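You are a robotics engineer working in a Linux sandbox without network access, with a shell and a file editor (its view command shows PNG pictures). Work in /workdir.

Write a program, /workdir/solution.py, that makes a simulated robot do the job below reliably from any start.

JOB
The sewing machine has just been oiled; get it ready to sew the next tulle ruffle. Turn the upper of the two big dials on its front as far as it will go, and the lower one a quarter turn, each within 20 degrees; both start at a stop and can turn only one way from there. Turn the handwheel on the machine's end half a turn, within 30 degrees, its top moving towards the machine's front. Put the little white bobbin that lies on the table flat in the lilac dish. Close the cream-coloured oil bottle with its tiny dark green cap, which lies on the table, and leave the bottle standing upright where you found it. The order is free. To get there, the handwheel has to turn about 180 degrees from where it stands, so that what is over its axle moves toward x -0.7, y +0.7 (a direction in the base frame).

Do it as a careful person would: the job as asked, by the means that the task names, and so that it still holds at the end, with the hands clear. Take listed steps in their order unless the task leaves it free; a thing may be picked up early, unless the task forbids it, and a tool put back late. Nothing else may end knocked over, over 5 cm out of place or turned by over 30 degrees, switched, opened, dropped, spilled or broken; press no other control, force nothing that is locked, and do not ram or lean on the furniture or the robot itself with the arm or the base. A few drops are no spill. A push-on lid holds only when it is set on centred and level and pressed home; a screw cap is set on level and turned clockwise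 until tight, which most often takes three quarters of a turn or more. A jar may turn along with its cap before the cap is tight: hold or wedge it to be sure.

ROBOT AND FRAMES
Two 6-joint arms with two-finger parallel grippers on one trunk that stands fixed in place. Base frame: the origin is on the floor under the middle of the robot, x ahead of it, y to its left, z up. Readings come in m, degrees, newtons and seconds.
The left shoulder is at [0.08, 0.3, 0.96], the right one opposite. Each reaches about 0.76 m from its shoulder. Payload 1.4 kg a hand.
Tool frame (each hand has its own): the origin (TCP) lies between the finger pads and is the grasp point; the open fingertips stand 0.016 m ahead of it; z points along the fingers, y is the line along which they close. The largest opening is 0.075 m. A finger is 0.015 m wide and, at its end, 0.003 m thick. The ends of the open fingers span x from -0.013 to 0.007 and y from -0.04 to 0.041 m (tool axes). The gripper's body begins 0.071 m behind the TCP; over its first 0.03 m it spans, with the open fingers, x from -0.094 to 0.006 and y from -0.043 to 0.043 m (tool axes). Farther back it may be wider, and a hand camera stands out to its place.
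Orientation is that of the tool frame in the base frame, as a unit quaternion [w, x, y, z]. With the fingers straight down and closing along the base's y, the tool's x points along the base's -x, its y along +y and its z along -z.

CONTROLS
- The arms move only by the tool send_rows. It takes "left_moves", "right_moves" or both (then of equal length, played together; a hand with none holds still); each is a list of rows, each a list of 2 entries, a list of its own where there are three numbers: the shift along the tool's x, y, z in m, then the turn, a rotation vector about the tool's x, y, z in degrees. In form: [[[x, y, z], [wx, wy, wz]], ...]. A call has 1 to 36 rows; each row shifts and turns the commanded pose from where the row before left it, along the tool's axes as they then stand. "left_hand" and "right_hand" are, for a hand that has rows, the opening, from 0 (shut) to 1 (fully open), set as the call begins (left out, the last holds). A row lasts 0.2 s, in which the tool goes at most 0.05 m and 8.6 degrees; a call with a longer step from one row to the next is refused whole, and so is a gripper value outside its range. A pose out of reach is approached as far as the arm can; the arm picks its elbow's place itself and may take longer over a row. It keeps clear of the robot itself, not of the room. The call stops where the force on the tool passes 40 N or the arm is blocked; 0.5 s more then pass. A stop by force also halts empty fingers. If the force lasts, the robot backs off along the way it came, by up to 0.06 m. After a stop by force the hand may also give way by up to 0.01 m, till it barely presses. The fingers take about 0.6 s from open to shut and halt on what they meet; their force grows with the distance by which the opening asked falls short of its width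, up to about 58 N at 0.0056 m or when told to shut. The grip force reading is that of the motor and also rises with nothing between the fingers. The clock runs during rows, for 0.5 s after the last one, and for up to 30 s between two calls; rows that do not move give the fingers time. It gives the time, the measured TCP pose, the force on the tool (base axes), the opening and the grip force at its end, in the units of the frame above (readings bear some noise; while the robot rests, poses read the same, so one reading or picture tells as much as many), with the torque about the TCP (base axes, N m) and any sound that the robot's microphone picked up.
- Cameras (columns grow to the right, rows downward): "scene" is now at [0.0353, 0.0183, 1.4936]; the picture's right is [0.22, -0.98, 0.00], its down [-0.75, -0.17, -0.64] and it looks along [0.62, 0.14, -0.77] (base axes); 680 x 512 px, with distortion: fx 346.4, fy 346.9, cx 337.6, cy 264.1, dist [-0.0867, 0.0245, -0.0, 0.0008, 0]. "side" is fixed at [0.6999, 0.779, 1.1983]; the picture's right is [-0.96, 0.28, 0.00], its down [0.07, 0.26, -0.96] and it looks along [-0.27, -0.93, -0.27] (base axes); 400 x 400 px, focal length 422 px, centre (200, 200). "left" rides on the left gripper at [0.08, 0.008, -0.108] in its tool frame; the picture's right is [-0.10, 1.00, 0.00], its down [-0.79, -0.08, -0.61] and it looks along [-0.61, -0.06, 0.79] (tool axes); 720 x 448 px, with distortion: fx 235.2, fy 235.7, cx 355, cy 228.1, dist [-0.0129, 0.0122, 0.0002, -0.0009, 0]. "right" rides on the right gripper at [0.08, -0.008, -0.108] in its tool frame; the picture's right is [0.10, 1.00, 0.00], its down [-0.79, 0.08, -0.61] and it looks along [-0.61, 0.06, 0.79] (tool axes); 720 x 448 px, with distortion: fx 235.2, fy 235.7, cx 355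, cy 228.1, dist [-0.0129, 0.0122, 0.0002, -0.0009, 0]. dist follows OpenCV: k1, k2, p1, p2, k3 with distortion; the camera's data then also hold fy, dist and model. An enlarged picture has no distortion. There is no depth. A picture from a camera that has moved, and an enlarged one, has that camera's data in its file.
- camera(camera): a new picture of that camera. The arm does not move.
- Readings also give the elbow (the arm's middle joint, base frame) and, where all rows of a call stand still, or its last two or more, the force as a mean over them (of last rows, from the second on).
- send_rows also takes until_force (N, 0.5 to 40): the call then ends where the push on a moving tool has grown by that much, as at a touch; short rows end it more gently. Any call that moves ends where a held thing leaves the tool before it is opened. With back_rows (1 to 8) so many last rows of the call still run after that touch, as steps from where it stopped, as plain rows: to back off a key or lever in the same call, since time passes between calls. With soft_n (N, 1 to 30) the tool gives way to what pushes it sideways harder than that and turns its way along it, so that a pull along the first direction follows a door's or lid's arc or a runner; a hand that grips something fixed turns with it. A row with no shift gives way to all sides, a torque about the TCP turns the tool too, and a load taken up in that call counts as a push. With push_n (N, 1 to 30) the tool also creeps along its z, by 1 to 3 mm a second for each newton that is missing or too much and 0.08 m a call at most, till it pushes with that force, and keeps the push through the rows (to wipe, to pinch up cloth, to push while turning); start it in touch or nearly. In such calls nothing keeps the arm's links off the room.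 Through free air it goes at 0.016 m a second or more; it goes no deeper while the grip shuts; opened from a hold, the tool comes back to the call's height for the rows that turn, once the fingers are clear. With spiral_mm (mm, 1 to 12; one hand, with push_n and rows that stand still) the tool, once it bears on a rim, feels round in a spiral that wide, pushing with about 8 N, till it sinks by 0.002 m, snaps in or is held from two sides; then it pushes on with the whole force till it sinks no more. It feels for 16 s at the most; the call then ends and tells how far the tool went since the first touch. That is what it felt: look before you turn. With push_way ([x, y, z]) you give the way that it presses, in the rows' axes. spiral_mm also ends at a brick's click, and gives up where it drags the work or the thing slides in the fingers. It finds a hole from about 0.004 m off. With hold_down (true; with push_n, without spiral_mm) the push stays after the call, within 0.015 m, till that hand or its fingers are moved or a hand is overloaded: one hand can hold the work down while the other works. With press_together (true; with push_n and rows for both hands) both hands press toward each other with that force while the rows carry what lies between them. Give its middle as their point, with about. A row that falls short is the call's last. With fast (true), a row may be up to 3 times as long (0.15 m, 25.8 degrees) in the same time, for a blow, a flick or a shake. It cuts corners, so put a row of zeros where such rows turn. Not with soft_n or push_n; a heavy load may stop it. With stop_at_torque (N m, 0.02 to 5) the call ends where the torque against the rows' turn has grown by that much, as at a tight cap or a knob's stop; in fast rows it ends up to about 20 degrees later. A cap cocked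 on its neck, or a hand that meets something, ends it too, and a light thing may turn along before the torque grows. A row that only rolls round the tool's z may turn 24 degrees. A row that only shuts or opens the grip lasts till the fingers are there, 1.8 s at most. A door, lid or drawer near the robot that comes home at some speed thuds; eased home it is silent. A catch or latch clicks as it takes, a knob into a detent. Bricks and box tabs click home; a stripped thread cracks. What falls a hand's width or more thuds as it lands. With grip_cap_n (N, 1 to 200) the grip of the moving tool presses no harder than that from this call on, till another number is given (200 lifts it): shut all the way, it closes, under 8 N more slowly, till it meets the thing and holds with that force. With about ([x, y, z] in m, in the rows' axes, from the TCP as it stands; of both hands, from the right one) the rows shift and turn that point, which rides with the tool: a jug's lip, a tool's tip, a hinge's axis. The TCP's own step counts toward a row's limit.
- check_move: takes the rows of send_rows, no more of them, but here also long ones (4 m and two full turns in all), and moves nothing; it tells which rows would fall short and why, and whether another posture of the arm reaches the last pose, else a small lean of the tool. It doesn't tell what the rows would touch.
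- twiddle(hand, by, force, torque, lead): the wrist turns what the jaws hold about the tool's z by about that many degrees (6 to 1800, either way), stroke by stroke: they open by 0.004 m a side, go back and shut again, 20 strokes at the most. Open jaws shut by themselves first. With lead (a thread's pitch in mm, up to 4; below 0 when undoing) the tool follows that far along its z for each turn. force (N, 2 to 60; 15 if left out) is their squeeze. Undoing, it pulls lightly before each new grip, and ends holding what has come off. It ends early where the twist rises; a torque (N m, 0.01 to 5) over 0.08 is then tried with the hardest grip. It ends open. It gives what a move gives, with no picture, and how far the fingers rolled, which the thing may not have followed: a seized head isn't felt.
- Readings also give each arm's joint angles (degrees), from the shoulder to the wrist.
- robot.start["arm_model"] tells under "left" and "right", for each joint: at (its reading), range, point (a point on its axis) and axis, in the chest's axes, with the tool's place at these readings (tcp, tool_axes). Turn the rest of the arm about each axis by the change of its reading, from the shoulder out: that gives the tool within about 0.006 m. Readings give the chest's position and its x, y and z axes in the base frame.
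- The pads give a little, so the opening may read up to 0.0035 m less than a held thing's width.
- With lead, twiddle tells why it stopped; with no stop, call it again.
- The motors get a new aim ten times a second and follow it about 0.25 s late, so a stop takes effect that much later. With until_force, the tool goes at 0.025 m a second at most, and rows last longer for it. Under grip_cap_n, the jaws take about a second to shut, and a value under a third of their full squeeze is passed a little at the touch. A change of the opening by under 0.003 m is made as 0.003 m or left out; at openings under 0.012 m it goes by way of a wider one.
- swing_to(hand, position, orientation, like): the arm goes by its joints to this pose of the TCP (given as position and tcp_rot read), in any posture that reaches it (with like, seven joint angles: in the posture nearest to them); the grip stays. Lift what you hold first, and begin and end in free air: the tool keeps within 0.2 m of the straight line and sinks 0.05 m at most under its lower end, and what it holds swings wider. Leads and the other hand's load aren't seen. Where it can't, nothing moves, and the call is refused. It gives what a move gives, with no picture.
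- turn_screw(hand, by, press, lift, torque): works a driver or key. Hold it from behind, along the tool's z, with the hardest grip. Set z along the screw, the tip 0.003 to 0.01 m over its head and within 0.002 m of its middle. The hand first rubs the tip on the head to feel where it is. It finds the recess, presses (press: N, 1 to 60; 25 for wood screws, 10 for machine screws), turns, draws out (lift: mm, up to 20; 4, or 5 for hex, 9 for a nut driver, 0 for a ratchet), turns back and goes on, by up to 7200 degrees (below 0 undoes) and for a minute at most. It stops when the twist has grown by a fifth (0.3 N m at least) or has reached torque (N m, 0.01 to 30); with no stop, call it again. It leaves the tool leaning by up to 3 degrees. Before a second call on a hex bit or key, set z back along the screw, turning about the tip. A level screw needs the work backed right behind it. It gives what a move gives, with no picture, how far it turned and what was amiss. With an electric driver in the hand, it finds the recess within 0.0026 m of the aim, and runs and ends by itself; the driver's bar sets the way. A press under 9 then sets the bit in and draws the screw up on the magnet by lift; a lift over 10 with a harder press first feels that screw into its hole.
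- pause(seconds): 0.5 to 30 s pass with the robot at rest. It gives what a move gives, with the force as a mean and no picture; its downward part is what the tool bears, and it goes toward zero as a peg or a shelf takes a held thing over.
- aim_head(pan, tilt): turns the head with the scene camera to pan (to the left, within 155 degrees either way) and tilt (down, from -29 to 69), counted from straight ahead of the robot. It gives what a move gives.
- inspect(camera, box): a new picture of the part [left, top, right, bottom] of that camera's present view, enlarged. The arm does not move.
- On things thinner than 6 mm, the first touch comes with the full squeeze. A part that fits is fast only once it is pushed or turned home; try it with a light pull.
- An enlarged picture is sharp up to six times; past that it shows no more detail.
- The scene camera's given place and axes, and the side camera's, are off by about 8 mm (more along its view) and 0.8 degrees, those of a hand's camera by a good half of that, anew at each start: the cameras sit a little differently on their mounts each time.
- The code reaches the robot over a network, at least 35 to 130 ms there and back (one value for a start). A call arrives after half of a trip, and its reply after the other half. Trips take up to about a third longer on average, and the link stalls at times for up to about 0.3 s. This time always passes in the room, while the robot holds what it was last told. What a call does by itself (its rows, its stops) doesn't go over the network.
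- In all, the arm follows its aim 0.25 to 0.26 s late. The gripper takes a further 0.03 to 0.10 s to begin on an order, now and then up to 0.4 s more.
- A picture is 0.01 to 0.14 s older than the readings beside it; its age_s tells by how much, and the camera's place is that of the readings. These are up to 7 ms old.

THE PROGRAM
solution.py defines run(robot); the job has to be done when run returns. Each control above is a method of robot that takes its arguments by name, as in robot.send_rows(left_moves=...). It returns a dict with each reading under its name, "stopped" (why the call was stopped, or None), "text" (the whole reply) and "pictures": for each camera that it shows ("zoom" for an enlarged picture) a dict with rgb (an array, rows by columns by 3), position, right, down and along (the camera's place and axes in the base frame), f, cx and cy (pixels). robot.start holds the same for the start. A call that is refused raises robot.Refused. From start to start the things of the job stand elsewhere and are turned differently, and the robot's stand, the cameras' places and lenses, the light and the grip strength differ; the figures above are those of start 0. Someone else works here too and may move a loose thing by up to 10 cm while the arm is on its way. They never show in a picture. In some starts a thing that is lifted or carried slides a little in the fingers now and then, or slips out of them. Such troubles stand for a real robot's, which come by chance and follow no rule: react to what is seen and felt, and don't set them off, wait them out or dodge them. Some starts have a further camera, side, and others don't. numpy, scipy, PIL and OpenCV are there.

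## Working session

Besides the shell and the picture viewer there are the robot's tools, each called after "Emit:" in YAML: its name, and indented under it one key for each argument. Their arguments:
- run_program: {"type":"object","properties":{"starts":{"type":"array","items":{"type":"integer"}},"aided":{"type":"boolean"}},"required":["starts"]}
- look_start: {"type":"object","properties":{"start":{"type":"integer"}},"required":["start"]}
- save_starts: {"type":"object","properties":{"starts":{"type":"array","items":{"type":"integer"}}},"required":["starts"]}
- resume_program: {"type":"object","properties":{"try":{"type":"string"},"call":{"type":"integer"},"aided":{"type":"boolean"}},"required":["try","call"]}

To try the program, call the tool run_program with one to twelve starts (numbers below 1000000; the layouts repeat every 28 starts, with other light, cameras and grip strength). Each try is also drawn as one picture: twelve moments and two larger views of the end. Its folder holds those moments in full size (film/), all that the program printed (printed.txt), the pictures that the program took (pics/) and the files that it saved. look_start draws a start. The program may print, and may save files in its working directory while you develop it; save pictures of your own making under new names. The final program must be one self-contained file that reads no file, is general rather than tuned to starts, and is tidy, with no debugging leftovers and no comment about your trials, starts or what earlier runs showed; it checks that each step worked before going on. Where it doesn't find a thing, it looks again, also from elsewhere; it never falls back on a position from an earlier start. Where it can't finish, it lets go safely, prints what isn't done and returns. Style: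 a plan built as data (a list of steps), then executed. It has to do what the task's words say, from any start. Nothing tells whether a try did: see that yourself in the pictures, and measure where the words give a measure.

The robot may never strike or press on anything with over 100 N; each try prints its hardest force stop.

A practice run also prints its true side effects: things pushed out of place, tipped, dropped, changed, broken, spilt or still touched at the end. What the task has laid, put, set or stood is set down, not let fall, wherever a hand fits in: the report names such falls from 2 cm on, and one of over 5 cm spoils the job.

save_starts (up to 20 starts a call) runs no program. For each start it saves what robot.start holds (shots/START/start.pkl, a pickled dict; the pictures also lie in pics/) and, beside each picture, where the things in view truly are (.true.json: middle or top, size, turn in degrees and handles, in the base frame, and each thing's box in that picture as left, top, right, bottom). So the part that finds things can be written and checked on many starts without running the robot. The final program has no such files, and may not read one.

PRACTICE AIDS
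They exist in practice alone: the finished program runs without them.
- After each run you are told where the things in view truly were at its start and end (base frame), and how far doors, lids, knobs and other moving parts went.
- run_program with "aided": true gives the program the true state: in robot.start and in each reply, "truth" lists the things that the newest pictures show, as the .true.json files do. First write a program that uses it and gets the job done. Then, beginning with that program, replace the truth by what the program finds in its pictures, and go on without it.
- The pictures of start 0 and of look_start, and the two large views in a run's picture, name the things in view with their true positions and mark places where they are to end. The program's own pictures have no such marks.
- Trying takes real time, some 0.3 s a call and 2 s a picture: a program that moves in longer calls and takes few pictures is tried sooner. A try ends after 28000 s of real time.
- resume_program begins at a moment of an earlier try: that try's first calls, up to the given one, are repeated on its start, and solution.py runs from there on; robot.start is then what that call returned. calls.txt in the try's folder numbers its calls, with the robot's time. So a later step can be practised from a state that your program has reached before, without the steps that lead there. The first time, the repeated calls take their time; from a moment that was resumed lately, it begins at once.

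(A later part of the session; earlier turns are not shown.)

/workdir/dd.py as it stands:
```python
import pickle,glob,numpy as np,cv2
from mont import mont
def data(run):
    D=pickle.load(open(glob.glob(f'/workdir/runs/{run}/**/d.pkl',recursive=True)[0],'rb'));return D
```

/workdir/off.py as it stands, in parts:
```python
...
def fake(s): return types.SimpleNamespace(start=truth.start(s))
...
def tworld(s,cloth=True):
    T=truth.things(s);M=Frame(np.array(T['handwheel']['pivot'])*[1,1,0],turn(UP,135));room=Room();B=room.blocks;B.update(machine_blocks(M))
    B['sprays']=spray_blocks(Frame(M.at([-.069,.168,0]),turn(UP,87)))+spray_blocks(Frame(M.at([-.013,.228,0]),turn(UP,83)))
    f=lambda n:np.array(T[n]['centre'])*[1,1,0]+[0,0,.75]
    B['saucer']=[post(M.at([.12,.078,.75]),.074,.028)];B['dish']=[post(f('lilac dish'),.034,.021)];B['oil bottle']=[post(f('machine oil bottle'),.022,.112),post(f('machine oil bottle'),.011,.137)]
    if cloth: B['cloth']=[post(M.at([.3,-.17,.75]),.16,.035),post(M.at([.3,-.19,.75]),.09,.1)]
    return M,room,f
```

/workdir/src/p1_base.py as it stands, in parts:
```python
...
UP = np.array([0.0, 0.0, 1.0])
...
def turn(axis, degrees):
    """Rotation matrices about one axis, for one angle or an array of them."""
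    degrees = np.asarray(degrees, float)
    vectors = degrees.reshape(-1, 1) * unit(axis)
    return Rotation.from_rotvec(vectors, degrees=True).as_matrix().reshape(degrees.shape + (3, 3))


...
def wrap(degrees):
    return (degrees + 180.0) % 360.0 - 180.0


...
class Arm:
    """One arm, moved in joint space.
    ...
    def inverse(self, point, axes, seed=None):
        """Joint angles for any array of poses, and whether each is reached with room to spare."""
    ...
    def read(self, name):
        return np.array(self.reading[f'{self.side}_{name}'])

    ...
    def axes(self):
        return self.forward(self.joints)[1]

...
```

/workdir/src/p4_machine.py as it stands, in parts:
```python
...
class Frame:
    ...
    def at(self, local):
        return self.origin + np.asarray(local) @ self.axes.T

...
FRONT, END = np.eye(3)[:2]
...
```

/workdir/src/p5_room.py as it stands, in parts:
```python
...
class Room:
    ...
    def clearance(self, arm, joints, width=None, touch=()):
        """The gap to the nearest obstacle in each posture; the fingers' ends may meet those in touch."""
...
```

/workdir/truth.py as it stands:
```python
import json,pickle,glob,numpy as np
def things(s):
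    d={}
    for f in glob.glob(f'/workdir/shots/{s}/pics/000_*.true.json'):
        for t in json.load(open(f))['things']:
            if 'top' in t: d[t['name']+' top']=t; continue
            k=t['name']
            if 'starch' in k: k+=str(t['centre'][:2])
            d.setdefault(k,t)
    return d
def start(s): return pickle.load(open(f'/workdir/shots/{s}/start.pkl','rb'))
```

```bash
cd /workdir; cat src/p4_machine.py src/p5_room.py
```

```text
# ---------------------------------------------------------------- the sewing machine

@dataclass
class Frame:
    """A place with its axes. The machine's stands on the floor under the handwheel: front, end, up."""
    origin: np.ndarray
    axes: np.ndarray

    def at(self, local):
        return self.origin + np.asarray(local) @ self.axes.T

    def local(self, points):
        return (points - self.origin) @ self.axes


def lettering(*strokes):
    """Points along pen strokes on the machine's front, given as sideways and upward mm in turn."""
    points = []
    for stroke in strokes:
        corners = np.reshape(stroke, (-1, 2))
        lengths = np.r_[0, np.cumsum(np.linalg.norm(np.diff(corners, axis=0), axis=1))]
        marks = np.linspace(0, lengths[-1], int(lengths[-1]) + 2)
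        points.append(np.stack([0 * marks] + [np.interp(marks, lengths, column) for column in corners.T], -1))
    return np.vstack(points) / 1000


@dataclass
class Knob:
    """A turning control in the machine's frame, with the ink on its face at angle zero."""
    name: str
    centre: np.ndarray
    axis: np.ndarray
    ink: np.ndarray

    def marks(self, angle):
        return self.centre + self.ink @ np.swapaxes(turn(self.axis, angle), -1, -2)


FRONT, END = np.eye(3)[:2]
UPPER_DIAL = Knob('upper dial', np.array([0.0867, -0.069, 0.971]), FRONT, lettering(
    [-1.9, 21.4, 0.5, 22.8, 0.5, 16.6], [-2, 16.6, 2.6, 16.6],
    [17.2, 12.4, 18.5, 12.7, 19.7, 11.8, 20.1, 10.4, 19.4, 9.3, 18, 9.3, 15.5, 10.2, 13.4, 10.3, 15.3, 6.4],
    [15.8, -6.7, 14.5, -7.1, 13.8, -8.6, 14, -10.2, 15.2, -10.7, 16.7, -10.2, 17.2, -11.7, 18.5, -12.2,
     19.8, -11.2, 20.1, -9.8, 19.4, -8.9],
    [-2.5, -17.8, 2.7, -17.8, -0.8, -22.7, -1.1, -16.1]))
LOWER_DIAL = Knob('lower dial', np.array([0.0892, -0.066, 0.873]), FRONT, lettering(
    [0, 20, 0, 28.5], [16.7, 2.8, 19.6, -3, 22.7, 2.9, 25.6, -3, 28.5, 2.8],
    [-2.5, -20, -2.5, -21.5, 3.3, -22.8, -2.5, -24, -2.5, -28.4]))
HANDWHEEL = Knob('handwheel', np.array([0.0, 0.03, 0.964]), END, np.linspace(0.022, 0.03, 9)[:, None] * UP)
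DIALS = UPPER_DIAL, LOWER_DIAL
WHEEL_RIM = Shape('handwheel', (WHITE,), ((0.036, -0.028), (0.035, -0.004)), ())
LABELS = np.vstack([
    [0.0671, -0.069, 1.005] + lettering(
        [-7.6, 8.3, -7.6, 5.3, -5.6, 5.3], [-2.4, 8.2, -4.5, 8.2, -4.5, 5.3, -2.3, 5.3],
        [-1.2, 5.2, -1.2, 8.2, 1.2, 5.2, 1.2, 8.2], [5, 8, 2.7, 7.8, 2.7, 5.7, 5.2, 5.5], [6.2, 8.2, 8.8, 8.2],
        [7.5, 8.2, 7.5, 5.2], [9.9, 8.3, 9.9, 5.2], [12.3, 8.3, 12.3, 5.2], [1.3, 3.2, 3.6, 3.2, 2.4, 1.2]),
    [0.0671, -0.066, 0.92] + lettering(
        [-4.2, 6.6, -6.6, 6.5, -4.1, 4.2, -6.7, 3.8], [-3.1, 6.8, -0.2, 6.8], [-1.7, 6.8, -1.7, 3.4],
        [0.9, 7, 0.9, 3.4], [2, 6.8, 4.9, 6.8], [3.5, 6.8, 3.5, 3.4], [8.8, 6.4, 6, 6.4, 6, 4, 8.8, 4],
        [10.2, 7, 10.2, 3.4], [13, 7, 13, 3.4], [2, 1.8, 4.4, 1.8, 3.2, -0.3])])
PANEL = np.array([0.08, -0.068, 0.93])
SWITCH = np.array([0.044, 0.005, 0.861])
FRONT_HEADING = 135.0
WORKSPACE = np.array([0.42, 0.08, TABLE])


def match_patches(view, patches, origins, axes):
    """How well all patches of a model, each a colour with points, match at each of some origins."""
    scores = np.ones(len(origins))
    for likeness, points in patches:
        alive = scores > 0.02
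        scores[alive] *= view.sample(likeness, origins[alive, None] + points @ axes.T).mean(1)
    return scores


def search_machine(view):
    """The machine's rough frame, from its white end face with the black switch, and the match."""
    black, white = BLACK.likeness(view), WHITE.likeness(view)
    patches = [(black, SWITCH + grid([-0.003, 0.003], [0], [-0.008, 0.008])),
               (white, SWITCH + grid([-0.018, 0.018], [-0.004], [-0.025, 0.0, 0.025])),
               (white, grid([-0.04, 0.0, 0.04], [0.0], [0.835, 0.9, 1.0])),
               (white, grid([0.067], [-0.02, -0.1, -0.2, -0.3], [0.985])),
               (WOOD.likeness(view), grid([0.02, 0.04], [0.02, 0.035], [TABLE]))]
    switches = view.at_height(np.argwhere(black * blur(white, 0.015 / view.pixel_size(WORKSPACE)) > 0.2)[:, ::-1], SWITCH[2])
    switches = switches[np.linalg.norm(switches[:, :2], axis=1) < 1.1]
    best, frame = 0.0, None
    for heading in FRONT_HEADING + np.arange(-12, 13, 4):
        axes = turn(UP, heading)
        scores = match_patches(view, patches, switches - axes @ SWITCH, axes) * (1 - abs(heading - FRONT_HEADING) / 100)
        if len(scores) and scores.max() > best:
            best, frame = scores.max(), Frame(switches[scores.argmax()] - axes @ SWITCH, axes)
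    return frame, best


def search_sprays(view, machine):
    """Frames of the spray bottles beside the machine, from their white heads; x is the way they spray."""
    white = blur(WHITE.likeness(view), 0.002 / view.pixel_size(WORKSPACE))
    patches = [(white, grid([-0.03, -0.01, 0.01, 0.02], [0], [0.965, 0.983])),
               (white, grid([0.035], [0], [0.967, 0.98])), (white, grid([-0.036], [0], [0.95, 0.965])),
               (white, grid([-0.013], [0], [0.94, 0.92, 0.9, 0.88])),
               (1 - white, grid([-0.05], [0], [0.95, 0.965, 0.98])), (1 - white, grid([0.047], [0], [0.965, 0.98])),
               (1 - white, grid([-0.036], [0], [0.997])), (1 - white, grid([-0.04], [0], [0.93])),
               (1 - white / 2, grid([-0.025, 0.0, 0.025], [0], [0.997])),
               (1 - white, grid([0.04, 0.05], [0], [0.94, 0.95]))]
    origins = machine.at(grid(np.arange(-0.25, 0.3, 0.002), np.arange(0.06, 0.45, 0.002), [0.0]))
    headings = np.arange(0, 360, 10)
    scores = np.array([match_patches(view, patches, origins, turn(UP, heading)) for heading in headings])
    found = []
    while scores.max() > 0.45:
        k, best = np.unravel_index(scores.argmax(), scores.shape)
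        found.append(Frame(origins[best], turn(UP, headings[k])))
        scores[:, np.linalg.norm(origins - origins[best], axis=1) < 0.055] = 0
    return found


def search_cloth(view):
    """Places on the table that black cloth covers, each with its distance from the cloth's edge."""
    xs, ys = np.arange(0.15, 0.9, 0.005), np.arange(-0.1, 0.75, 0.005)
    points = grid(xs, ys, [TABLE + 0.01]).reshape(len(xs), len(ys), 3)
    black = blur(view.sample(BLACK.likeness(view), points), 1.5) > 0.5
    labels, _ = ndimage.label(ndimage.binary_fill_holes(ndimage.binary_closing(black, iterations=2)))
    return points, ndimage.distance_transform_edt(labels > 0) * 0.005


def inkiness(view, near):
    """For each pixel, how much darker it is than the light ground around it, if it is part of a thin line."""
    pixel = 1000 * view.pixel_size(near)
    red = blur(view.rgb[..., 0], max(0.6, 0.15 / pixel))
    brush = cv2.getStructuringElement(cv2.MORPH_ELLIPSE, (int(3.5 / pixel) | 1,) * 2)
    paper = cv2.morphologyEx(red, cv2.MORPH_CLOSE, brush)
    return (1 - red / (paper + 1)) * (paper > 0.3 * np.percentile(red, 90))


def read_knob(view, machine, knob, slack=0.0005):
    """A knob's angle from the ink on it, and by what share that beats any quite different angle."""
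    centre, angles = machine.at(knob.centre), np.arange(360.0)
    ink = blur(np.clip(inkiness(view, centre) - 0.06, 0, 0.25), slack / view.pixel_size(centre))
    matches = view.sample(ink, machine.at(knob.marks(angles))).mean(1)
    angle = angles[matches.argmax()]
    return angle, 1 - (matches[np.abs(wrap(angles - angle)) > 25].max() + 0.002) / (matches.max() + 0.002)


def fit_panel(view, machine, reach):
    """Fit the print around the dials: the machine's frame, the dials' angles and each part's match."""
    middle = machine.at(PANEL)
    pixel, ink = 1000 * view.pixel_size(middle), inkiness(view, middle)
    ink = ink > np.clip(0.45 * np.percentile(ink, 99.7), 0.15, 0.25)
    outside, inside = (ndimage.distance_transform_edt(mask) * pixel for mask in (~ink, ink))
    distance = blur(outside + np.maximum(0.4 - inside, 0), 0.25 / pixel)
    nearness = np.exp(-outside ** 2 / 4.5)
    steps, angles = np.arange(-reach, reach + 1e-6, 0.0015), np.arange(0, 360, 8)
    sight = unit(middle - view.position)
    sideways = unit(np.cross(sight, UP))
    shifts = grid(steps, steps, [-0.6 * reach, 0, 0.6 * reach]) @ [sideways, np.cross(sight, sideways), sight]

    def inked(local):
        return view.sample(nearness, machine.at(local) + shifts.reshape(-1, *[1] * (local.ndim - 1), 3)).mean(-1)

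    scores = inked(LABELS[::3]) - 0.5 * inked(LABELS[::3] + 0.009 * UP)
    best = np.argsort(-scores)[:300]
    shifts, scores, turns = shifts[best], scores[best], []
    for dial in DIALS:
        matches = inked(dial.marks(angles)[:, ::2])
        scores += matches.max(1) - np.median(matches, 1)
        turns.append(angles[matches.argmax(1)])

    def frame(x):
        axes = rotation_matrix(x[3:6]) @ machine.axes
        return Frame(middle + x[:3] / 1000 - axes @ PANEL, axes)

    def misses(x):
        parts = [LABELS] + [dial.marks(angle) for dial, angle in zip(DIALS, x[6:])]
        return [view.sample(distance, frame(x).at(part), 5.0) for part in parts]

    x = np.r_[1000 * shifts[scores.argmax()], 0, 0, 0, np.array(turns)[:, scores.argmax()]]
    for slack in (1.5, 0.6, 0.6):
        x = minimise(lambda x: np.r_[np.concatenate(misses(x)), x[:3] / 15, x[3:6] / 4], x, slack)
        x[6:] = [read_knob(view, frame(x), dial, slack / 1000)[0] for dial in DIALS]
    return frame(x), x[6:], np.array([np.mean(part < 1.0) for part in misses(x)])


# ---------------------------------------------------------------- keeping clear

BASE = Frame(np.zeros(3), np.eye(3))
PARKED = {'left': np.array([-50.0, -35, 145, -20, 90, 0]), 'right': np.array([-10.0, -35, 145, -20, 90, 0])}
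FINGER_BALLS = np.array([
    (0.002, 0.012, 0.004), (0.002, 0.0, 0.004), (-0.008, 0.0, 0.004), (0.001, -0.015, 0.006), (-0.02, -0.015, 0.006),
    (0.0, -0.035, 0.009), (-0.02, -0.035, 0.009), (-0.04, -0.035, 0.009), (-0.005, -0.058, 0.013),
    (-0.03, -0.058, 0.013), (-0.055, -0.058, 0.013), (-0.085, -0.062, 0.01)])
HAND_BALLS = np.array(
    [(x, y, -0.085, 0.018) for x in (-0.01, -0.044, -0.078) for y in (-0.028, 0.028)]
    + [(-0.044, 0.0, z, 0.033) for z in (-0.11, -0.14, -0.17)]
    + [(x, 0.0, -0.122, 0.01) for x in (0.01, 0.035, 0.06)])


@dataclass
class Block:
    """A box in a frame, with its edges along z rounded."""
    frame: Frame
    low: tuple
    high: tuple
    rounding: float = 0.0

    def distance(self, points):
        local = self.frame.local(points)
        beyond = np.maximum(self.low - local, local - self.high)
        flat = beyond[..., :2] + self.rounding
        sideways = np.linalg.norm(np.maximum(flat, 0), axis=-1) + np.minimum(flat.max(-1), 0) - self.rounding
        return (np.hypot(np.maximum(sideways, 0), np.maximum(beyond[..., 2], 0))
                + np.minimum(np.maximum(sideways, beyond[..., 2]), 0))


def post(foot, radius, height, axes=np.eye(3)):
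    return Block(Frame(foot, axes), (-radius, -radius, 0), (radius, radius, height), radius)


def machine_blocks(machine):
    def knob(control, radius, depth, proud):
        axis = machine.axes @ control.axis
        axes = np.stack([UP, np.cross(axis, UP), axis], 1)
        return [post(machine.at(control.centre) - depth * axis, radius, depth + proud, axes)]

    return {'machine': [Block(machine, (-0.06, -0.38, TABLE), (0.067, 0.0, 1.022), 0.01),
                        Block(machine, (-0.07, -0.38, TABLE), (0.09, 0.003, 0.828), 0.01),
                        Block(machine, (-0.045, -0.38, 1.0), (0.045, -0.01, 1.04)),
                        Block(machine, (-0.045, -0.2, 1.0), (-0.01, -0.085, 1.1)),
                        Block(machine, (0.035, 0.0, 0.845), (0.053, 0.009, 0.877))],
            UPPER_DIAL.name: knob(UPPER_DIAL, 0.029, 0.02, 0.005),
            LOWER_DIAL.name: knob(LOWER_DIAL, 0.037, 0.022, 0.005),
            HANDWHEEL.name: knob(HANDWHEEL, 0.036, 0.03, 0.0)}


def spray_blocks(frame):
    return [Block(frame, (-0.04, -0.04, TABLE), (0.014, 0.04, 0.89), 0.026),
            Block(frame, (-0.033, -0.028, 0.89), (0.007, 0.028, 0.93), 0.019),
            Block(frame, (-0.043, -0.014, 0.92), (0.042, 0.014, 0.982), 0.005)]


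def body_balls(arm, joints, width):
    """Centres and radii of balls that cover the fingers (first), the hand and the forearm."""
    x, z, radius = np.repeat(FINGER_BALLS, 2, 0).T
    fingers = np.stack([x, np.tile([-1, 1], len(FINGER_BALLS)) * (width / 2 + radius), z, radius], -1)
    hand = np.vstack([fingers, HAND_BALLS, np.r_[arm.mount.position + [0.007, 0, -0.01], 0.021]])
    point, axes, pivots, spindles = arm.chain(joints)
    outward = np.sign(np.sum(spindles[..., 4, :] * (pivots[..., 4, :] - pivots[..., 5, :]), -1, keepdims=True))
    forearm = [pivots[..., 3, :] + share * (pivots[..., 2, :] - pivots[..., 3, :]) for share in (0, 0.25, 0.5, 0.75, 1)]
    links = np.stack([pivots[..., 4, :] + 0.025 * outward * spindles[..., 4, :]] + forearm, -2)
    centres = point[..., None, :] + hand[:, :3] @ np.swapaxes(axes, -1, -2)
    return np.concatenate([centres, links], -2), np.r_[hand[:, 3], 0.04, [0.045] * 5]


class Room:
    """What the arms must keep clear of, by name, and ways around it."""

    def __init__(self):
        self.blocks = {'table': [Block(BASE, (0.1, -0.6, 0.0), (1.5, 1.5, TABLE))],
                       'stand': [Block(BASE, (-0.3, -0.45, 0.0), (0.125, 0.45, 0.87))]}

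    def clearance(self, arm, joints, width=None, touch=()):
        """The gap to the nearest obstacle in each posture; the fingers' ends may meet those in touch."""
        centres, radii = body_balls(arm, joints, arm.width if width is None else width)
        gaps = np.full(centres.shape[:-1], 1.0)
        for name, blocks in self.blocks.items():
            first = 16 if name in touch else 0
            for block in blocks:
                gaps[..., first:] = np.minimum(gaps[..., first:], block.distance(centres[..., first:, :]))
        return (gaps - radii).min(-1)

    def route(self, arm, goal, margin=0.025):
        """Postures to pass through on the shortest clear way to a goal, the goal included."""
        ends = np.array([arm.joints, goal])
        points, axes = arm.forward(ends)
        end_gaps = self.clearance(arm, ends)
        nodes = [ends, [PARKED[arm.side]]]
        for end, point, facing in zip(ends, points, axes):
            ways = grid([0, 0.04, 0.1, 0.18], [0, 0.04, 0.1, 0.2])[1:] @ [-facing[:, 2], UP]
            joints, reached = arm.inverse(point + ways, facing, end)
            nodes.append(joints[reached])
        nodes = np.vstack(nodes)
        nodes = np.vstack([nodes, [nodes[0] + share * (nodes[1] - nodes[0]) + lift
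                                   for share in (0.3, 0.7) for lift in ([0, -20, 0, 0, 0, 0], [0, -30, 20, 0, 0, 0])]])

        def clear(a, b):
            path = np.linspace(a, b, int(np.abs(a - b).max() / 1.5) + 3)
            away = np.linalg.norm(arm.forward(path)[0][:, None] - points, axis=-1)
            needed = np.minimum((end_gaps - 0.003 + 0.08 * away).min(1), margin)
            return np.all(self.clearance(arm, path) >= needed)

        queue, settled = [(0.0, 0.0, [0])], set()
        while queue:
            _, cost, way = heapq.heappop(queue)
            if way[-1] in settled or len(way) > 1 and not clear(nodes[way[-2]], nodes[way[-1]]):
                continue
            if way[-1] == 1:
                return nodes[way[1:]]
            settled.add(way[-1])
            for k in set(range(len(nodes))) - settled:
                further = cost + 10 + np.linalg.norm(nodes[k] - nodes[way[-1]])
                heapq.heappush(queue, (further + np.linalg.norm(nodes[k] - goal), further, way + [k]))
        raise Trouble(f'the {arm.side} arm has no clear way')

    def travel(self, arm, goal, speed=0.2):
        for joints in self.route(arm, goal):
            arm.follow(joints, speed)
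```

```bash
cd /workdir; cat src/x_util.py e8.py off.py
```

```text
import pickle
np.set_printoptions(precision=4,suppress=True,linewidth=200)
def T(robot,name,key='centre'):
    for t in robot.start['truth']:
        if t['name']==name and key in t: return np.array(t[key])
NF=np.array([-1,1,0])/2**.5; NE=np.array([-1,-1,0])/2**.5
def go(A,p,R,**kw):
    q,ok=A.inverse(np.array(p,float),R)
    if not ok: print('unreachable',A.side,p,q); return False
    A.follow(q,**kw); return True
PARKJ={'left':[-50,-35,145,-20,90,0],'right':[-10,-35,145,-20,90,0]}
def zoom(robot,v,p,s): return View.of(robot.inspect(camera='scene',box=v.box_around(p,s))['pictures']['zoom'])
def setup(robot,sides=('left','right')):
    import types
    S=types.SimpleNamespace(L=Arm(robot,'left'),R=Arm(robot,'right'))
    for A in(S.L,S.R):
        A.anchor();A.slide(A.point+[0,0,.08],speed=.2);A.follow(PARKJ[A.side])
        if A.side in sides:
            e=fingertip_error(A.look(A.point+A.axes@FINGERTIP,.11),A.point,A.axes,A.width);print(A.side,'mount',None if e is None else (e*1000).round(1))
            if e is not None: A.mount_error=e
    robot.aim_head(pan=5,tilt=58)
    S.wide=View.of(robot.camera(camera='scene')['pictures']['scene']);S.ref=zoom(robot,S.wide,np.array([.42,.08,.75]),.55)
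    S.M,sc=search_machine(S.wide);v=zoom(robot,S.wide,S.M.at([.05,-.03,.92]),.24);F,a,q=fit_panel(v,S.M,.012)
    p=F.at(PANEL);p=v.at_height(v.project(p),PANEL[2]);ax=turn(UP,np.degrees(np.arctan2(F.axes[1,0],F.axes[0,0])));S.M=Frame(p-ax@PANEL,ax);print('machine',S.M.origin,a,q)
    S.room=Room();B=S.room.blocks;B.update(machine_blocks(S.M));B['sprays']=sum([spray_blocks(f) for f in search_sprays(S.wide,S.M)],[]);S.at={}
    for sh,r,h in((SAUCER,.074,.028),(DISH,.034,.021),(BOTTLE,.022,.137)):
        f,sc=search(S.wide,sh,WORKSPACE,.45);f,_,q=trace([zoom(robot,S.wide,f+sh.middle*UP,.2)],sh,f);S.at[sh.name]=f;B[sh.name]=[post(f,r,h)]
    B['oil bottle']=[post(S.at['oil bottle'],.022,.112),post(S.at['oil bottle'],.011,.137)]
    B['cloth']=[post(S.M.at([.3,-.17,.75]),.16,.035),post(S.M.at([.3,-.19,.75]),.09,.1)]
    print(len(B['sprays'])//3,'sprays',S.at)
    return S
def visit(S,A,p,R):
    q,ok=A.inverse(np.array(p,float),R);assert ok,('unreachable',p,q)
    r=S.room.route(A,q);print('route',len(r),'gap',S.room.clearance(A,q).round(3))
    for j in r: A.follow(j)
def truth_now(A,*names):
    T=A.robot.camera(camera='scene')['truth']
    return [(t['name'],t.get('now',t.get('centre')),t.get('tilt')) for t in T if t['name'] in names and 'top' not in t]
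def cal(S,A):
    v=A.look();f=register(v,S.ref)
    if f is None: print('no registration');return v
    p=A.point;A.calibrate(v,f);print('cal',A.side,((A.point-p)*1000).round(1),A.offset.round(1));return f
def drag(S,A,K,R,r,a0,a1,N,tip,name):
    M=S.M;c=M.at(K.centre);n=M.axes@K.axis
    spot=lambda a,h=0:c+r*(turn(n,a)@UP)+np.multiply.outer(h,n)
    A.slide(spot(a0,.012)-R@tip,R);A.settle(spot(a0,.012)-R@tip,.0015)
    def state():
        d=A.point+A.axes@tip-c;return np.degrees(np.arctan2(d@np.cross(n,UP),d@UP)),np.linalg.norm(d-(d@n)*n),d@n
    def rec(t):
        a,rr,h=state();print(t,'a %.0f r %.1f h %.1f'%(a,rr*1e3,h*1e3),A.read('wrist_force'),(A.aim-A.motors).round(1),truth_now(A,name)[:1])
    A.slide(spot(a0,-.002)-R@tip,R,speed=.02);rec('touch')
    def press(a,N):
        q,_=A.inverse(spot(a,h0)-R@tip,R,A.joints);A.steer([A.bearing(q,-N*n,tip)],.04)
    h0=state()[2];press(a0,N);rec('press');h0=state()[2]
    for a in range(a0+20,a1+1,20): press(a-10,N);press(a,N);rec(a)
    a=state()[0];press(a,0);A.slide(spot(a,.03)-R@tip,R)
def run(robot):
    S=setup(robot);A=S.R;M=S.M;room=S.room
    visit(S,A,M.at([.15,.2,1.0]),pointing(20,60));cal(S,A)
    K=HANDWHEEL;c=M.at(K.centre);n=M.axes@K.axis;tip=np.array([.001,0,.014]);R=pointing(20,0,0)
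    visit(S,A,c+.035*n+.02*UP-R@tip,R);A.grip(0)
    v=A.look(c,.13);f,_,qq=trace([v],WHEEL_RIM,c,n,(6,6,6,0));print('wheel',((f-c)*1000).round(1),qq)
    A.calibrate(v,v.moved(c-f,np.eye(3)))
    drag(S,A,K,R,.023,0,200,13,tip,'handwheel');room.travel(A,PARKED['right'])
    A=S.L;visit(S,A,M.at([.3,.05,.95]),pointing(-20,60));cal(S,A)
    K=LOWER_DIAL;c=M.at(K.centre);n=M.axes@K.axis;R=pointing(-45,15,0);tip=np.array([.001,0,.016])
    def look():
        v=A.look(M.at(PANEL),.2);F,a,q=fit_panel(v,M,.015);rot=M.axes@F.axes.T;p=A.point
        A.calibrate(v,replace(v,position=M.origin+rot@(v.position-F.origin),axes=rot@v.axes));print('panel',a,q.round(2),((A.point-p)*1000).round(1))
    visit(S,A,c+.06*n+.06*UP,R);look();A.grip(.02)
    A.slide(c+.03*n-R@tip,R);look()
    A.settle(c+.012*n-R@tip,.001);A.slide(c+.000*n-R@tip,R,speed=.02);print(((A.point+A.axes@tip-c)@M.axes*1000).round(1),A.read('wrist_force'))
    A.grip(0,40);print('w',A.width,((A.point+A.axes@tip-c)@M.axes*1000).round(1))
    p0,R0=A.point,A.axes
    for a in(15,30,45,60):
        Q=turn(n,a);A.slide(c+Q@(p0-c),Q@R0,speed=.05);print(a,(rotation_vector(A.axes@R0.T)@n).round(1),A.width,A.read('wrist_torque'),truth_now(A,'stitch pattern dial'))
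    A.grip(.02);A.slide(A.point+.04*n);look();room.travel(A,PARKED['left'])
import glob
DEBUG=[]
for f in sorted(glob.glob('/workdir/src/p[1-9]*.py'))+['/workdir/src/x_util.py']: exec(compile(open(f).read(),f,'exec'))
from dd import *
import truth,time,types,json
def V(D,k): return View(**{a:b for a,b in D[k]['view'].items() if a in View.__dataclass_fields__})
def fake(s): return types.SimpleNamespace(start=truth.start(s))
RUNS=[('011_start%d'%s,s) for s in(0,6,14,22,34,27)]
def pic(path):
    d=json.load(open(path[:-4]+'.json'));d['rgb']=cv2.imread(path)[...,::-1].copy();return View.of(d)
def draw(v,pts,col=(255,0,0),im=None,k=1):
    im=cv2.resize(v.rgb,None,fx=k,fy=k,interpolation=cv2.INTER_CUBIC) if im is None else im
    for u in (v.project(pts).reshape(-1,2)+.5)*k-.5: cv2.circle(im,(int(round(u[0])),int(round(u[1]))),1,col,-1)
    return im
def crop(v,im,p,span,k=1,size=260):
    u=(v.project(p)+.5)*k-.5;h=span/2/v.pixel_size(p)*k
    M=np.array([[size/2/h,0,size/2-u[0]*size/2/h],[0,size/2/h,size/2-u[1]*size/2/h]]);return cv2.warpAffine(im,M,(size,size),flags=cv2.INTER_CUBIC)
def tworld(s,cloth=True):
    T=truth.things(s);M=Frame(np.array(T['handwheel']['pivot'])*[1,1,0],turn(UP,135));room=Room();B=room.blocks;B.update(machine_blocks(M))
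    B['sprays']=spray_blocks(Frame(M.at([-.069,.168,0]),turn(UP,87)))+spray_blocks(Frame(M.at([-.013,.228,0]),turn(UP,83)))
    f=lambda n:np.array(T[n]['centre'])*[1,1,0]+[0,0,.75]
    B['saucer']=[post(M.at([.12,.078,.75]),.074,.028)];B['dish']=[post(f('lilac dish'),.034,.021)];B['oil bottle']=[post(f('machine oil bottle'),.022,.112),post(f('machine oil bottle'),.011,.137)]
    if cloth: B['cloth']=[post(M.at([.3,-.17,.75]),.16,.035),post(M.at([.3,-.19,.75]),.09,.1)]
    return M,room,f
```

View /workdir/start0/pics/000_scene.png

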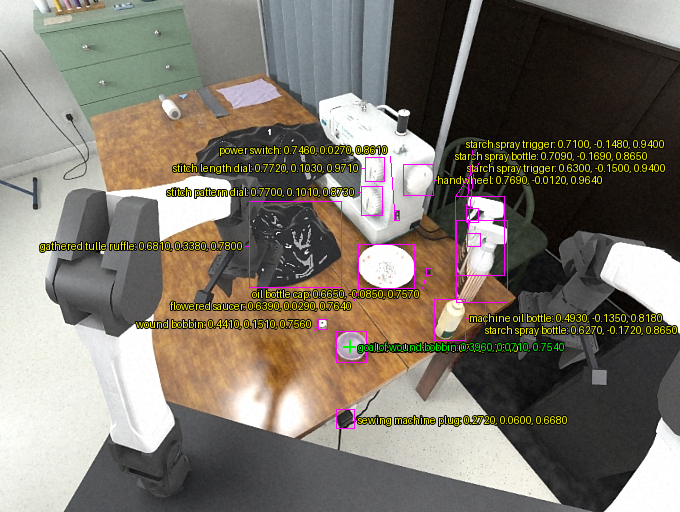

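```bash
cd /workdir; cat truth.py; python -c "
import truth
for k,v in truth.things(0).items(): print(k,{a:b for a,b in v.items() if a not in('name','box')})
"; ls runs | tail -8; ls runs/015_start*/ ; cat runs/015_start*/printed.txt | head -50
```

```text
import json,pickle,glob,numpy as np
def things(s):
    d={}
    for f in glob.glob(f'/workdir/shots/{s}/pics/000_*.true.json'):
        for t in json.load(open(f))['things']:
            if 'top' in t: d[t['name']+' top']=t; continue
            k=t['name']
            if 'starch' in k: k+=str(t['centre'][:2])
            d.setdefault(k,t)
    return d
def start(s): return pickle.load(open(f'/workdir/shots/{s}/start.pkl','rb'))
stitch length dial {'centre': [0.772, 0.103, 0.971], 'handles': [[0.772, 0.104, 0.971]], 'moves': 'turns', 'axis': [-0.71, 0.71, 0.0], 'pivot': [0.78, 0.095, 0.971], 'now': 0.0, 'shut_open': [0.0, 180.0]}
stitch pattern dial {'centre': [0.77, 0.101, 0.873], 'handles': [[0.769, 0.102, 0.873]], 'moves': 'turns', 'axis': [-0.71, 0.71, 0.0], 'pivot': [0.778, 0.093, 0.873], 'now': 0.0, 'shut_open': [0.0, 180.0]}
handwheel {'centre': [0.769, -0.012, 0.964], 'handles': [[0.769, -0.012, 0.964]], 'moves': 'turns', 'axis': [-0.71, -0.71, 0.0], 'pivot': [0.779, -0.001, 0.964], 'now': 0.0, 'shut_open': [0.0, 360.0]}
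wound bobbin {'centre': [0.441, 0.151, 0.756], 'size': [0.02, 0.02, 0.012], 'yaw': -2.0, 'tilt': 0, 'foot_top_z': [0.75, 0.762]}
lilac dish top {'top': [0.396, 0.071, 0.754], 'size': [0.044, 0.044], 'yaw': -142.0}
machine oil bottle {'centre': [0.493, -0.135, 0.818], 'size': [0.043, 0.043, 0.137], 'yaw': 40.0, 'tilt': 0, 'foot_top_z': [0.75, 0.887]}
starch spray bottle[0.627, -0.172] {'centre': [0.627, -0.172, 0.865], 'size': [0.08, 0.082, 0.231], 'yaw': 173.0, 'tilt': 0, 'foot_top_z': [0.75, 0.981]}
lilac dish {'centre': [0.396, 0.071, 0.761], 'size': [0.069, 0.067, 0.021], 'yaw': -142.0, 'tilt': 0, 'foot_top_z': [0.75, 0.771]}
starch spray trigger[0.63, -0.15] {'centre': [0.63, -0.15, 0.94], 'moves': 'turns', 'axis': [-0.99, 0.12, 0.0], 'pivot': [0.629, -0.155, 0.962], 'now': -0.0, 'shut_open': [0.0, 22.0]}
gathered tulle ruffle {'centre': [0.681, 0.338, 0.78], 'corners': [[0.857, 0.302, 0.751], [0.743, 0.562, 0.751], [0.504, 0.337, 0.751], [0.662, 0.155, 0.751]], 'top_z': 0.853, 'own_corners': [[0.586, 0.308, 0.751], [0.715, 0.427, 0.786], [0.722, 0.435, 0.812], [0.605, 0.328, 0.816]], 'lies_open': 0.44}
starch spray bottle[0.709, -0.169] {'centre': [0.709, -0.169, 0.865], 'size': [0.08, 0.082, 0.231], 'yaw': 177.0, 'tilt': 0, 'foot_top_z': [0.75, 0.981]}
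starch spray trigger[0.71, -0.148] {'centre': [0.71, -0.148, 0.94], 'moves': 'turns', 'axis': [-1.0, 0.05, 0.0], 'pivot': [0.71, -0.152, 0.962], 'now': -0.0, 'shut_open': [0.0, 22.0]}
sewing machine plug {'centre': [0.272, 0.06, 0.668], 'size': [0.036, 0.04, 0.043], 'yaw': -45.0, 'tilt': 90, 'foot_top_z': [0.648, 0.688]}
oil bottle cap {'centre': [0.665, -0.085, 0.757], 'size': [0.014, 0.014, 0.015], 'yaw': -135.0, 'tilt': 0, 'foot_top_z': [0.75, 0.765]}
flowered saucer {'centre': [0.639, 0.029, 0.764], 'size': [0.148, 0.148, 0.028], 'yaw': -135.0, 'tilt': 0, 'foot_top_z': [0.75, 0.778]}
power switch {'centre': [0.746, 0.027, 0.861], 'moves': 'turns', 'axis': [-0.71, 0.71, 0.0], 'pivot': [0.747, 0.029, 0.86], 'now': 14.0, 'shut_open': [-14.0, 14.0]}
011_start22
011_start27
011_start34
011_start6
012_start0
013_start0
014_start5
015_start5
calls.txt
film
film.png
pics
printed.txt
solution.py
left mount [ 1.7 -0.1 -2.8]
right mount [5.9 1.3 3.8]
machine [ 0.6842  0.0371 -0.    ] [0. 0.] [0.9746 1.     0.9649]
2 sprays {'saucer': array([0.5379, 0.064 , 0.75  ]), 'dish': array([0.2402, 0.1429, 0.75  ]), 'oil bottle': array([ 0.4041, -0.094 ,  0.75  ])}
route 1 gap 0.088
cal right [0.2 2.1 5.7] [ 1.  -0.5 -0.1 -0.3  2.7  1.6]
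route 1 gap 0.008
wheel [-6.5 -3.   3.1] 0.8
touch a -5 r 23.8 h 0.4 [-7.9 -5.3  0.4] [ 0.3  1.  -0.7 -0.1  0.  -0.2] [('handwheel', -1.4, None)]
press a 2 r 25.1 h -0.8 [-4.6 -6.7  0.2] [ 2.   0.2 -1.2 -3.2 -5.4  1.3] [('handwheel', -1.3, None)]
20 a 4 r 25.9 h -0.9 [ 1.4 -4.8 -0.2] [ 2.5  0.2 -0.8 -3.4 -5.1  1.3] [('handwheel', -0.4, None)]
40 a 11 r 26.4 h -0.9 [-1.7 -6.5  1.3] [ 2.7  0.3 -0.5 -3.5 -5.2  1.3] [('handwheel', 7.9, None)]
60 a 19 r 27.2 h -0.8 [-2.8 -8.   2.2] [ 2.7  0.7 -0.3 -3.7 -5.4  1.4] [('handwheel', 18.6, None)]
80 a 24 r 27.4 h -0.7 [-2.9 -8.2  2.8] [ 2.8  0.9 -0.6 -2.5 -5.4  1.4] [('handwheel', 23.9, None)]
100 a 24 r 26.7 h -0.7 [-6.4 -8.4  3.4] [ 2.6  1.3 -0.6 -2.2 -5.9  1.6] [('handwheel', 24.3, None)]
120 a 25 r 26.4 h -0.7 [-11.6 -12.4   5. ] [ 2.3  2.  -0.9 -1.9 -6.3  1.6] [('handwheel', 24.4, None)]
140 a 24 r 25.7 h -1.0 [-17.  -13.9   3.9] [ 1.8  2.5 -1.3 -1.5 -6.9  1.6] [('handwheel', 24.4, None)]
160 a 19 r 24.6 h -0.9 [-19.5 -12.8   5.5] [ 1.4  2.7 -1.8 -0.4 -7.6  1.7] [('handwheel', 17.3, None)]
180 a 0 r 21.6 h -0.8 [-18.7 -12.9   3.4] [ 1.5  2.5 -2.2  0.7 -7.1  1.7] [('handwheel', -8.4, None)]
200 a -23 r 18.0 h -0.8 [-19.8 -12.5   3. ] [ 1.5  1.9 -2.3  1.2 -7.3  1.7] [('handwheel', -35.9, None)]
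route 1 gap 0.138
cal left [ 1.2  8.1 -2.7] [-1.4  2.7 -3.5  4.1 -0.1  1.3]
route 1 gap 0.018
panel [0. 0.] [0.85 1.   0.98] [ 8.4 -7.9 -3.4]
panel [  1. 354.] [0.47 0.64 0.46] [ 8.2 -9.9 -1.8]
[ 0.7  1.  -4.2] [ 1.1  0.2 -2.8]
w 0.0 [ 0.1  0.6 -3.6]
15 14.4 0.0 [ 0.04 -0.08  0.05] [('stitch pattern dial', 0.0, None)]
30 29.8 0.0 [0.05 0.04 0.02] [('stitch pattern dial', 0.0, None)]
45 44.7 0.0 [0.08 0.01 0.  ] [('stitch pattern dial', 0.0, None)]
60 59.9 0.0 [-0.01  0.03  0.  ] [('stitch pattern dial', 0.0, None)]
panel [56.  0.] [0.42 0.67 1.  ] [-6.  -3.2 22.3]
```

```bash
cd /workdir; cat > t17.py <<'E'
exec(open('off.py').read())
import sys
def runs(ok,th):
    out=[];i=0;n=len(ok)
    if ok.all(): return 'all'
    k=np.argmin(ok);o=np.roll(ok,-k);t=np.roll(th,-k)
    while i<n:
        if o[i]:
            j=i
            while j+1<n and o[j+1]: j+=1
            if j-i>=3: out.append('%d..%d'%(wrap(t[i]),wrap(t[i])+(j-i)*5))
            i=j
        i+=1
    return ' '.join(out)
th=np.arange(0,360,5.)
for s in(0,1,5,7,26):
    M,room,f=tworld(s);del room.blocks['handwheel']
    for side in('right','left'):
      A=Arm(fake(s),side)
      n=M.axes@END;fr=M.axes@FRONT;c=M.at([0,.019,.964])
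      for beta in range(-80,81,10):
        # theta=0: fingers on top and bottom; z comes from the front (beta>0: body away from machine)
        z=-(np.cos(np.radians(beta))*n+abs(np.sin(np.radians(beta)))*fr)
        x=np.cross(UP,z);x*=(-1 if x@n>0 else 1)*(1 if beta>=0 else -1) if beta else 1
        R0=np.stack([x,np.cross(z,x),z],1)
        R=turn(n,th)@R0;p=c-R@np.array([0,0,.008])
        q,ok=A.inverse(p,R);g=room.clearance(A,q,.075)
        r=runs(ok&(g>.002),th)
        if r: print(s,side,beta,r,'| gap>8:',runs(ok&(g>.008),th))
E
python t17.py
```

```text
0 right 40 -25..15 | gap>8: -15..5
0 right 50 -20..20 | gap>8: -20..15
0 right 60 -10..10 | gap>8: -10..10
0 left -50 -15..15 | gap>8: 
0 left 70 -10..10 | gap>8: -10..10
0 left 80 -15..15 | gap>8: -15..15
1 right -20 -90..-75 | gap>8: 
1 right -10 -125..-85 | gap>8: 
1 right 40 -20..15 | gap>8: -15..5
1 right 50 -15..5 | gap>8: -15..5
1 right 60 -10..5 | gap>8: -10..5
1 left -60 -55..-30 | gap>8: 
1 left -50 -70..10 | gap>8: -65..-20
1 left -10 -100..-65 | gap>8: -100..-75
1 left 40 -30..15 | gap>8: -15..5
1 left 50 -50..15 | gap>8: -40..15
1 left 60 -75..10 | gap>8: -65..10
1 left 70 -70..10 | gap>8: -70..10
1 left 80 -65..10 | gap>8: -65..10
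5 right -50 -30..15 | gap>8: 
5 right -10 -125..-80 | gap>8: -100..-85
5 right 40 -20..15 | gap>8: -15..5
5 right 50 -20..15 | gap>8: -20..10
5 right 60 -15..20 | gap>8: -15..15
5 right 70 -10..20 | gap>8: -10..20
5 left -60 -50..-30 | gap>8: 
5 left -50 -50..20 | gap>8: -50..-20
5 left 40 -30..15 | gap>8: -15..5
5 left 50 -50..35 | gap>8: -40..25
5 left 60 -50..30 | gap>8: -50..30
5 left 70 -50..20 | gap>8: -50..20
5 left 80 -50..20 | gap>8: -50..20
7 right -50 -35..10 | gap>8: -35..-20
7 right -10 -125..-80 | gap>8: -100..-85
7 right 40 -20..15 | gap>8: -15..5
7 right 50 -15..10 | gap>8: -15..5
7 right 60 -10..5 | gap>8: -10..5
7 left -60 -55..-30 | gap>8: 
7 left -50 -65..15 | gap>8: -65..-20
7 left 40 -30..15 | gap>8: -15..5
7 left 50 -50..20 | gap>8: -40..20
7 left 60 -65..15 | gap>8: -65..15
7 left 70 -60..15 | gap>8: -60..15
7 left 80 -60..10 | gap>8: -60..10
26 right -50 -75..15 | gap>8: -65..-20
26 right -10 -125..-80 | gap>8: -100..-85
26 right 40 -20..15 | gap>8: -15..5
26 right 50 -15..15 | gap>8: -15..10
26 right 60 -10..10 | gap>8: -10..10
26 right 70 -5..10 | gap>8: -5..10
26 left -60 -55..-30 | gap>8: 
26 left -50 -65..10 | gap>8: -65..-20
26 left 40 -30..15 | gap>8: -15..5
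26 left 50 -50..20 | gap>8: -40..20
26 left 60 -65..15 | gap>8: -65..15
26 left 70 -65..10 | gap>8: -65..10
26 left 80 -65..10 | gap>8: -65..10
```

```bash
cd /workdir; ls runs/015_start5/pics/*.png | tr '\n' ' '; cat mont.py
```

```text
runs/015_start5/pics/000_left.png runs/015_start5/pics/000_right.png runs/015_start5/pics/000_scene.png runs/015_start5/pics/000_side.png runs/015_start5/pics/005_zoom.png runs/015_start5/pics/010_zoom.png runs/015_start5/pics/012_scene.png runs/015_start5/pics/013_zoom.png runs/015_start5/pics/014_zoom.png runs/015_start5/pics/015_zoom.png runs/015_start5/pics/016_zoom.png runs/015_start5/pics/017_zoom.png runs/015_start5/pics/020_right.png runs/015_start5/pics/024_zoom.png runs/015_start5/pics/028_scene.png runs/015_start5/pics/030_scene.png runs/015_start5/pics/033_scene.png runs/015_start5/pics/036_scene.png runs/015_start5/pics/039_scene.png runs/015_start5/pics/042_scene.png runs/015_start5/pics/045_scene.png runs/015_start5/pics/048_scene.png runs/015_start5/pics/051_scene.png runs/015_start5/pics/054_scene.png runs/015_start5/pics/057_scene.png runs/015_start5/pics/060_scene.png runs/015_start5/pics/068_left.png runs/015_start5/pics/070_zoom.png runs/015_start5/pics/074_zoom.png runs/015_start5/pics/082_scene.png runs/015_start5/pics/084_scene.png runs/015_start5/pics/086_scene.png runs/015_start5/pics/088_scene.png runs/015_start5/pics/091_zoom.png import sys
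from PIL import Image, ImageDraw
def mont(files,out,cols=3,scale=1.0,label=True):
    ims=[Image.open(f).convert('RGB') if isinstance(f,str) else Image.fromarray(f) for f in files]
    ims=[i.resize((int(i.width*scale),int(i.height*scale)),Image.LANCZOS) for i in ims]
    w=max(i.width for i in ims);h=max(i.height for i in ims)
    W=Image.new('RGB',(w*cols,h*((len(ims)+cols-1)//cols)))
    for k,i in enumerate(ims):
        W.paste(i,((k%cols)*w,(k//cols)*h))
        if label and isinstance(files[k],str): ImageDraw.Draw(W).text(((k%cols)*w+3,(k//cols)*h+3),'/'.join(files[k].split('/')[-3:]),fill=(255,255,0))
    W.save(out)
if __name__=='__main__':
    mont(sys.argv[4:],sys.argv[1],int(sys.argv[2]),float(sys.argv[3]))
```

```bash
cd /workdir; python mont.py /tmp/m.png 2 0.9 runs/015_start5/pics/014_zoom.png runs/015_start5/pics/024_zoom.png runs/015_start5/pics/070_zoom.png runs/015_start5/pics/074_zoom.png
```

```text
(no output)
```

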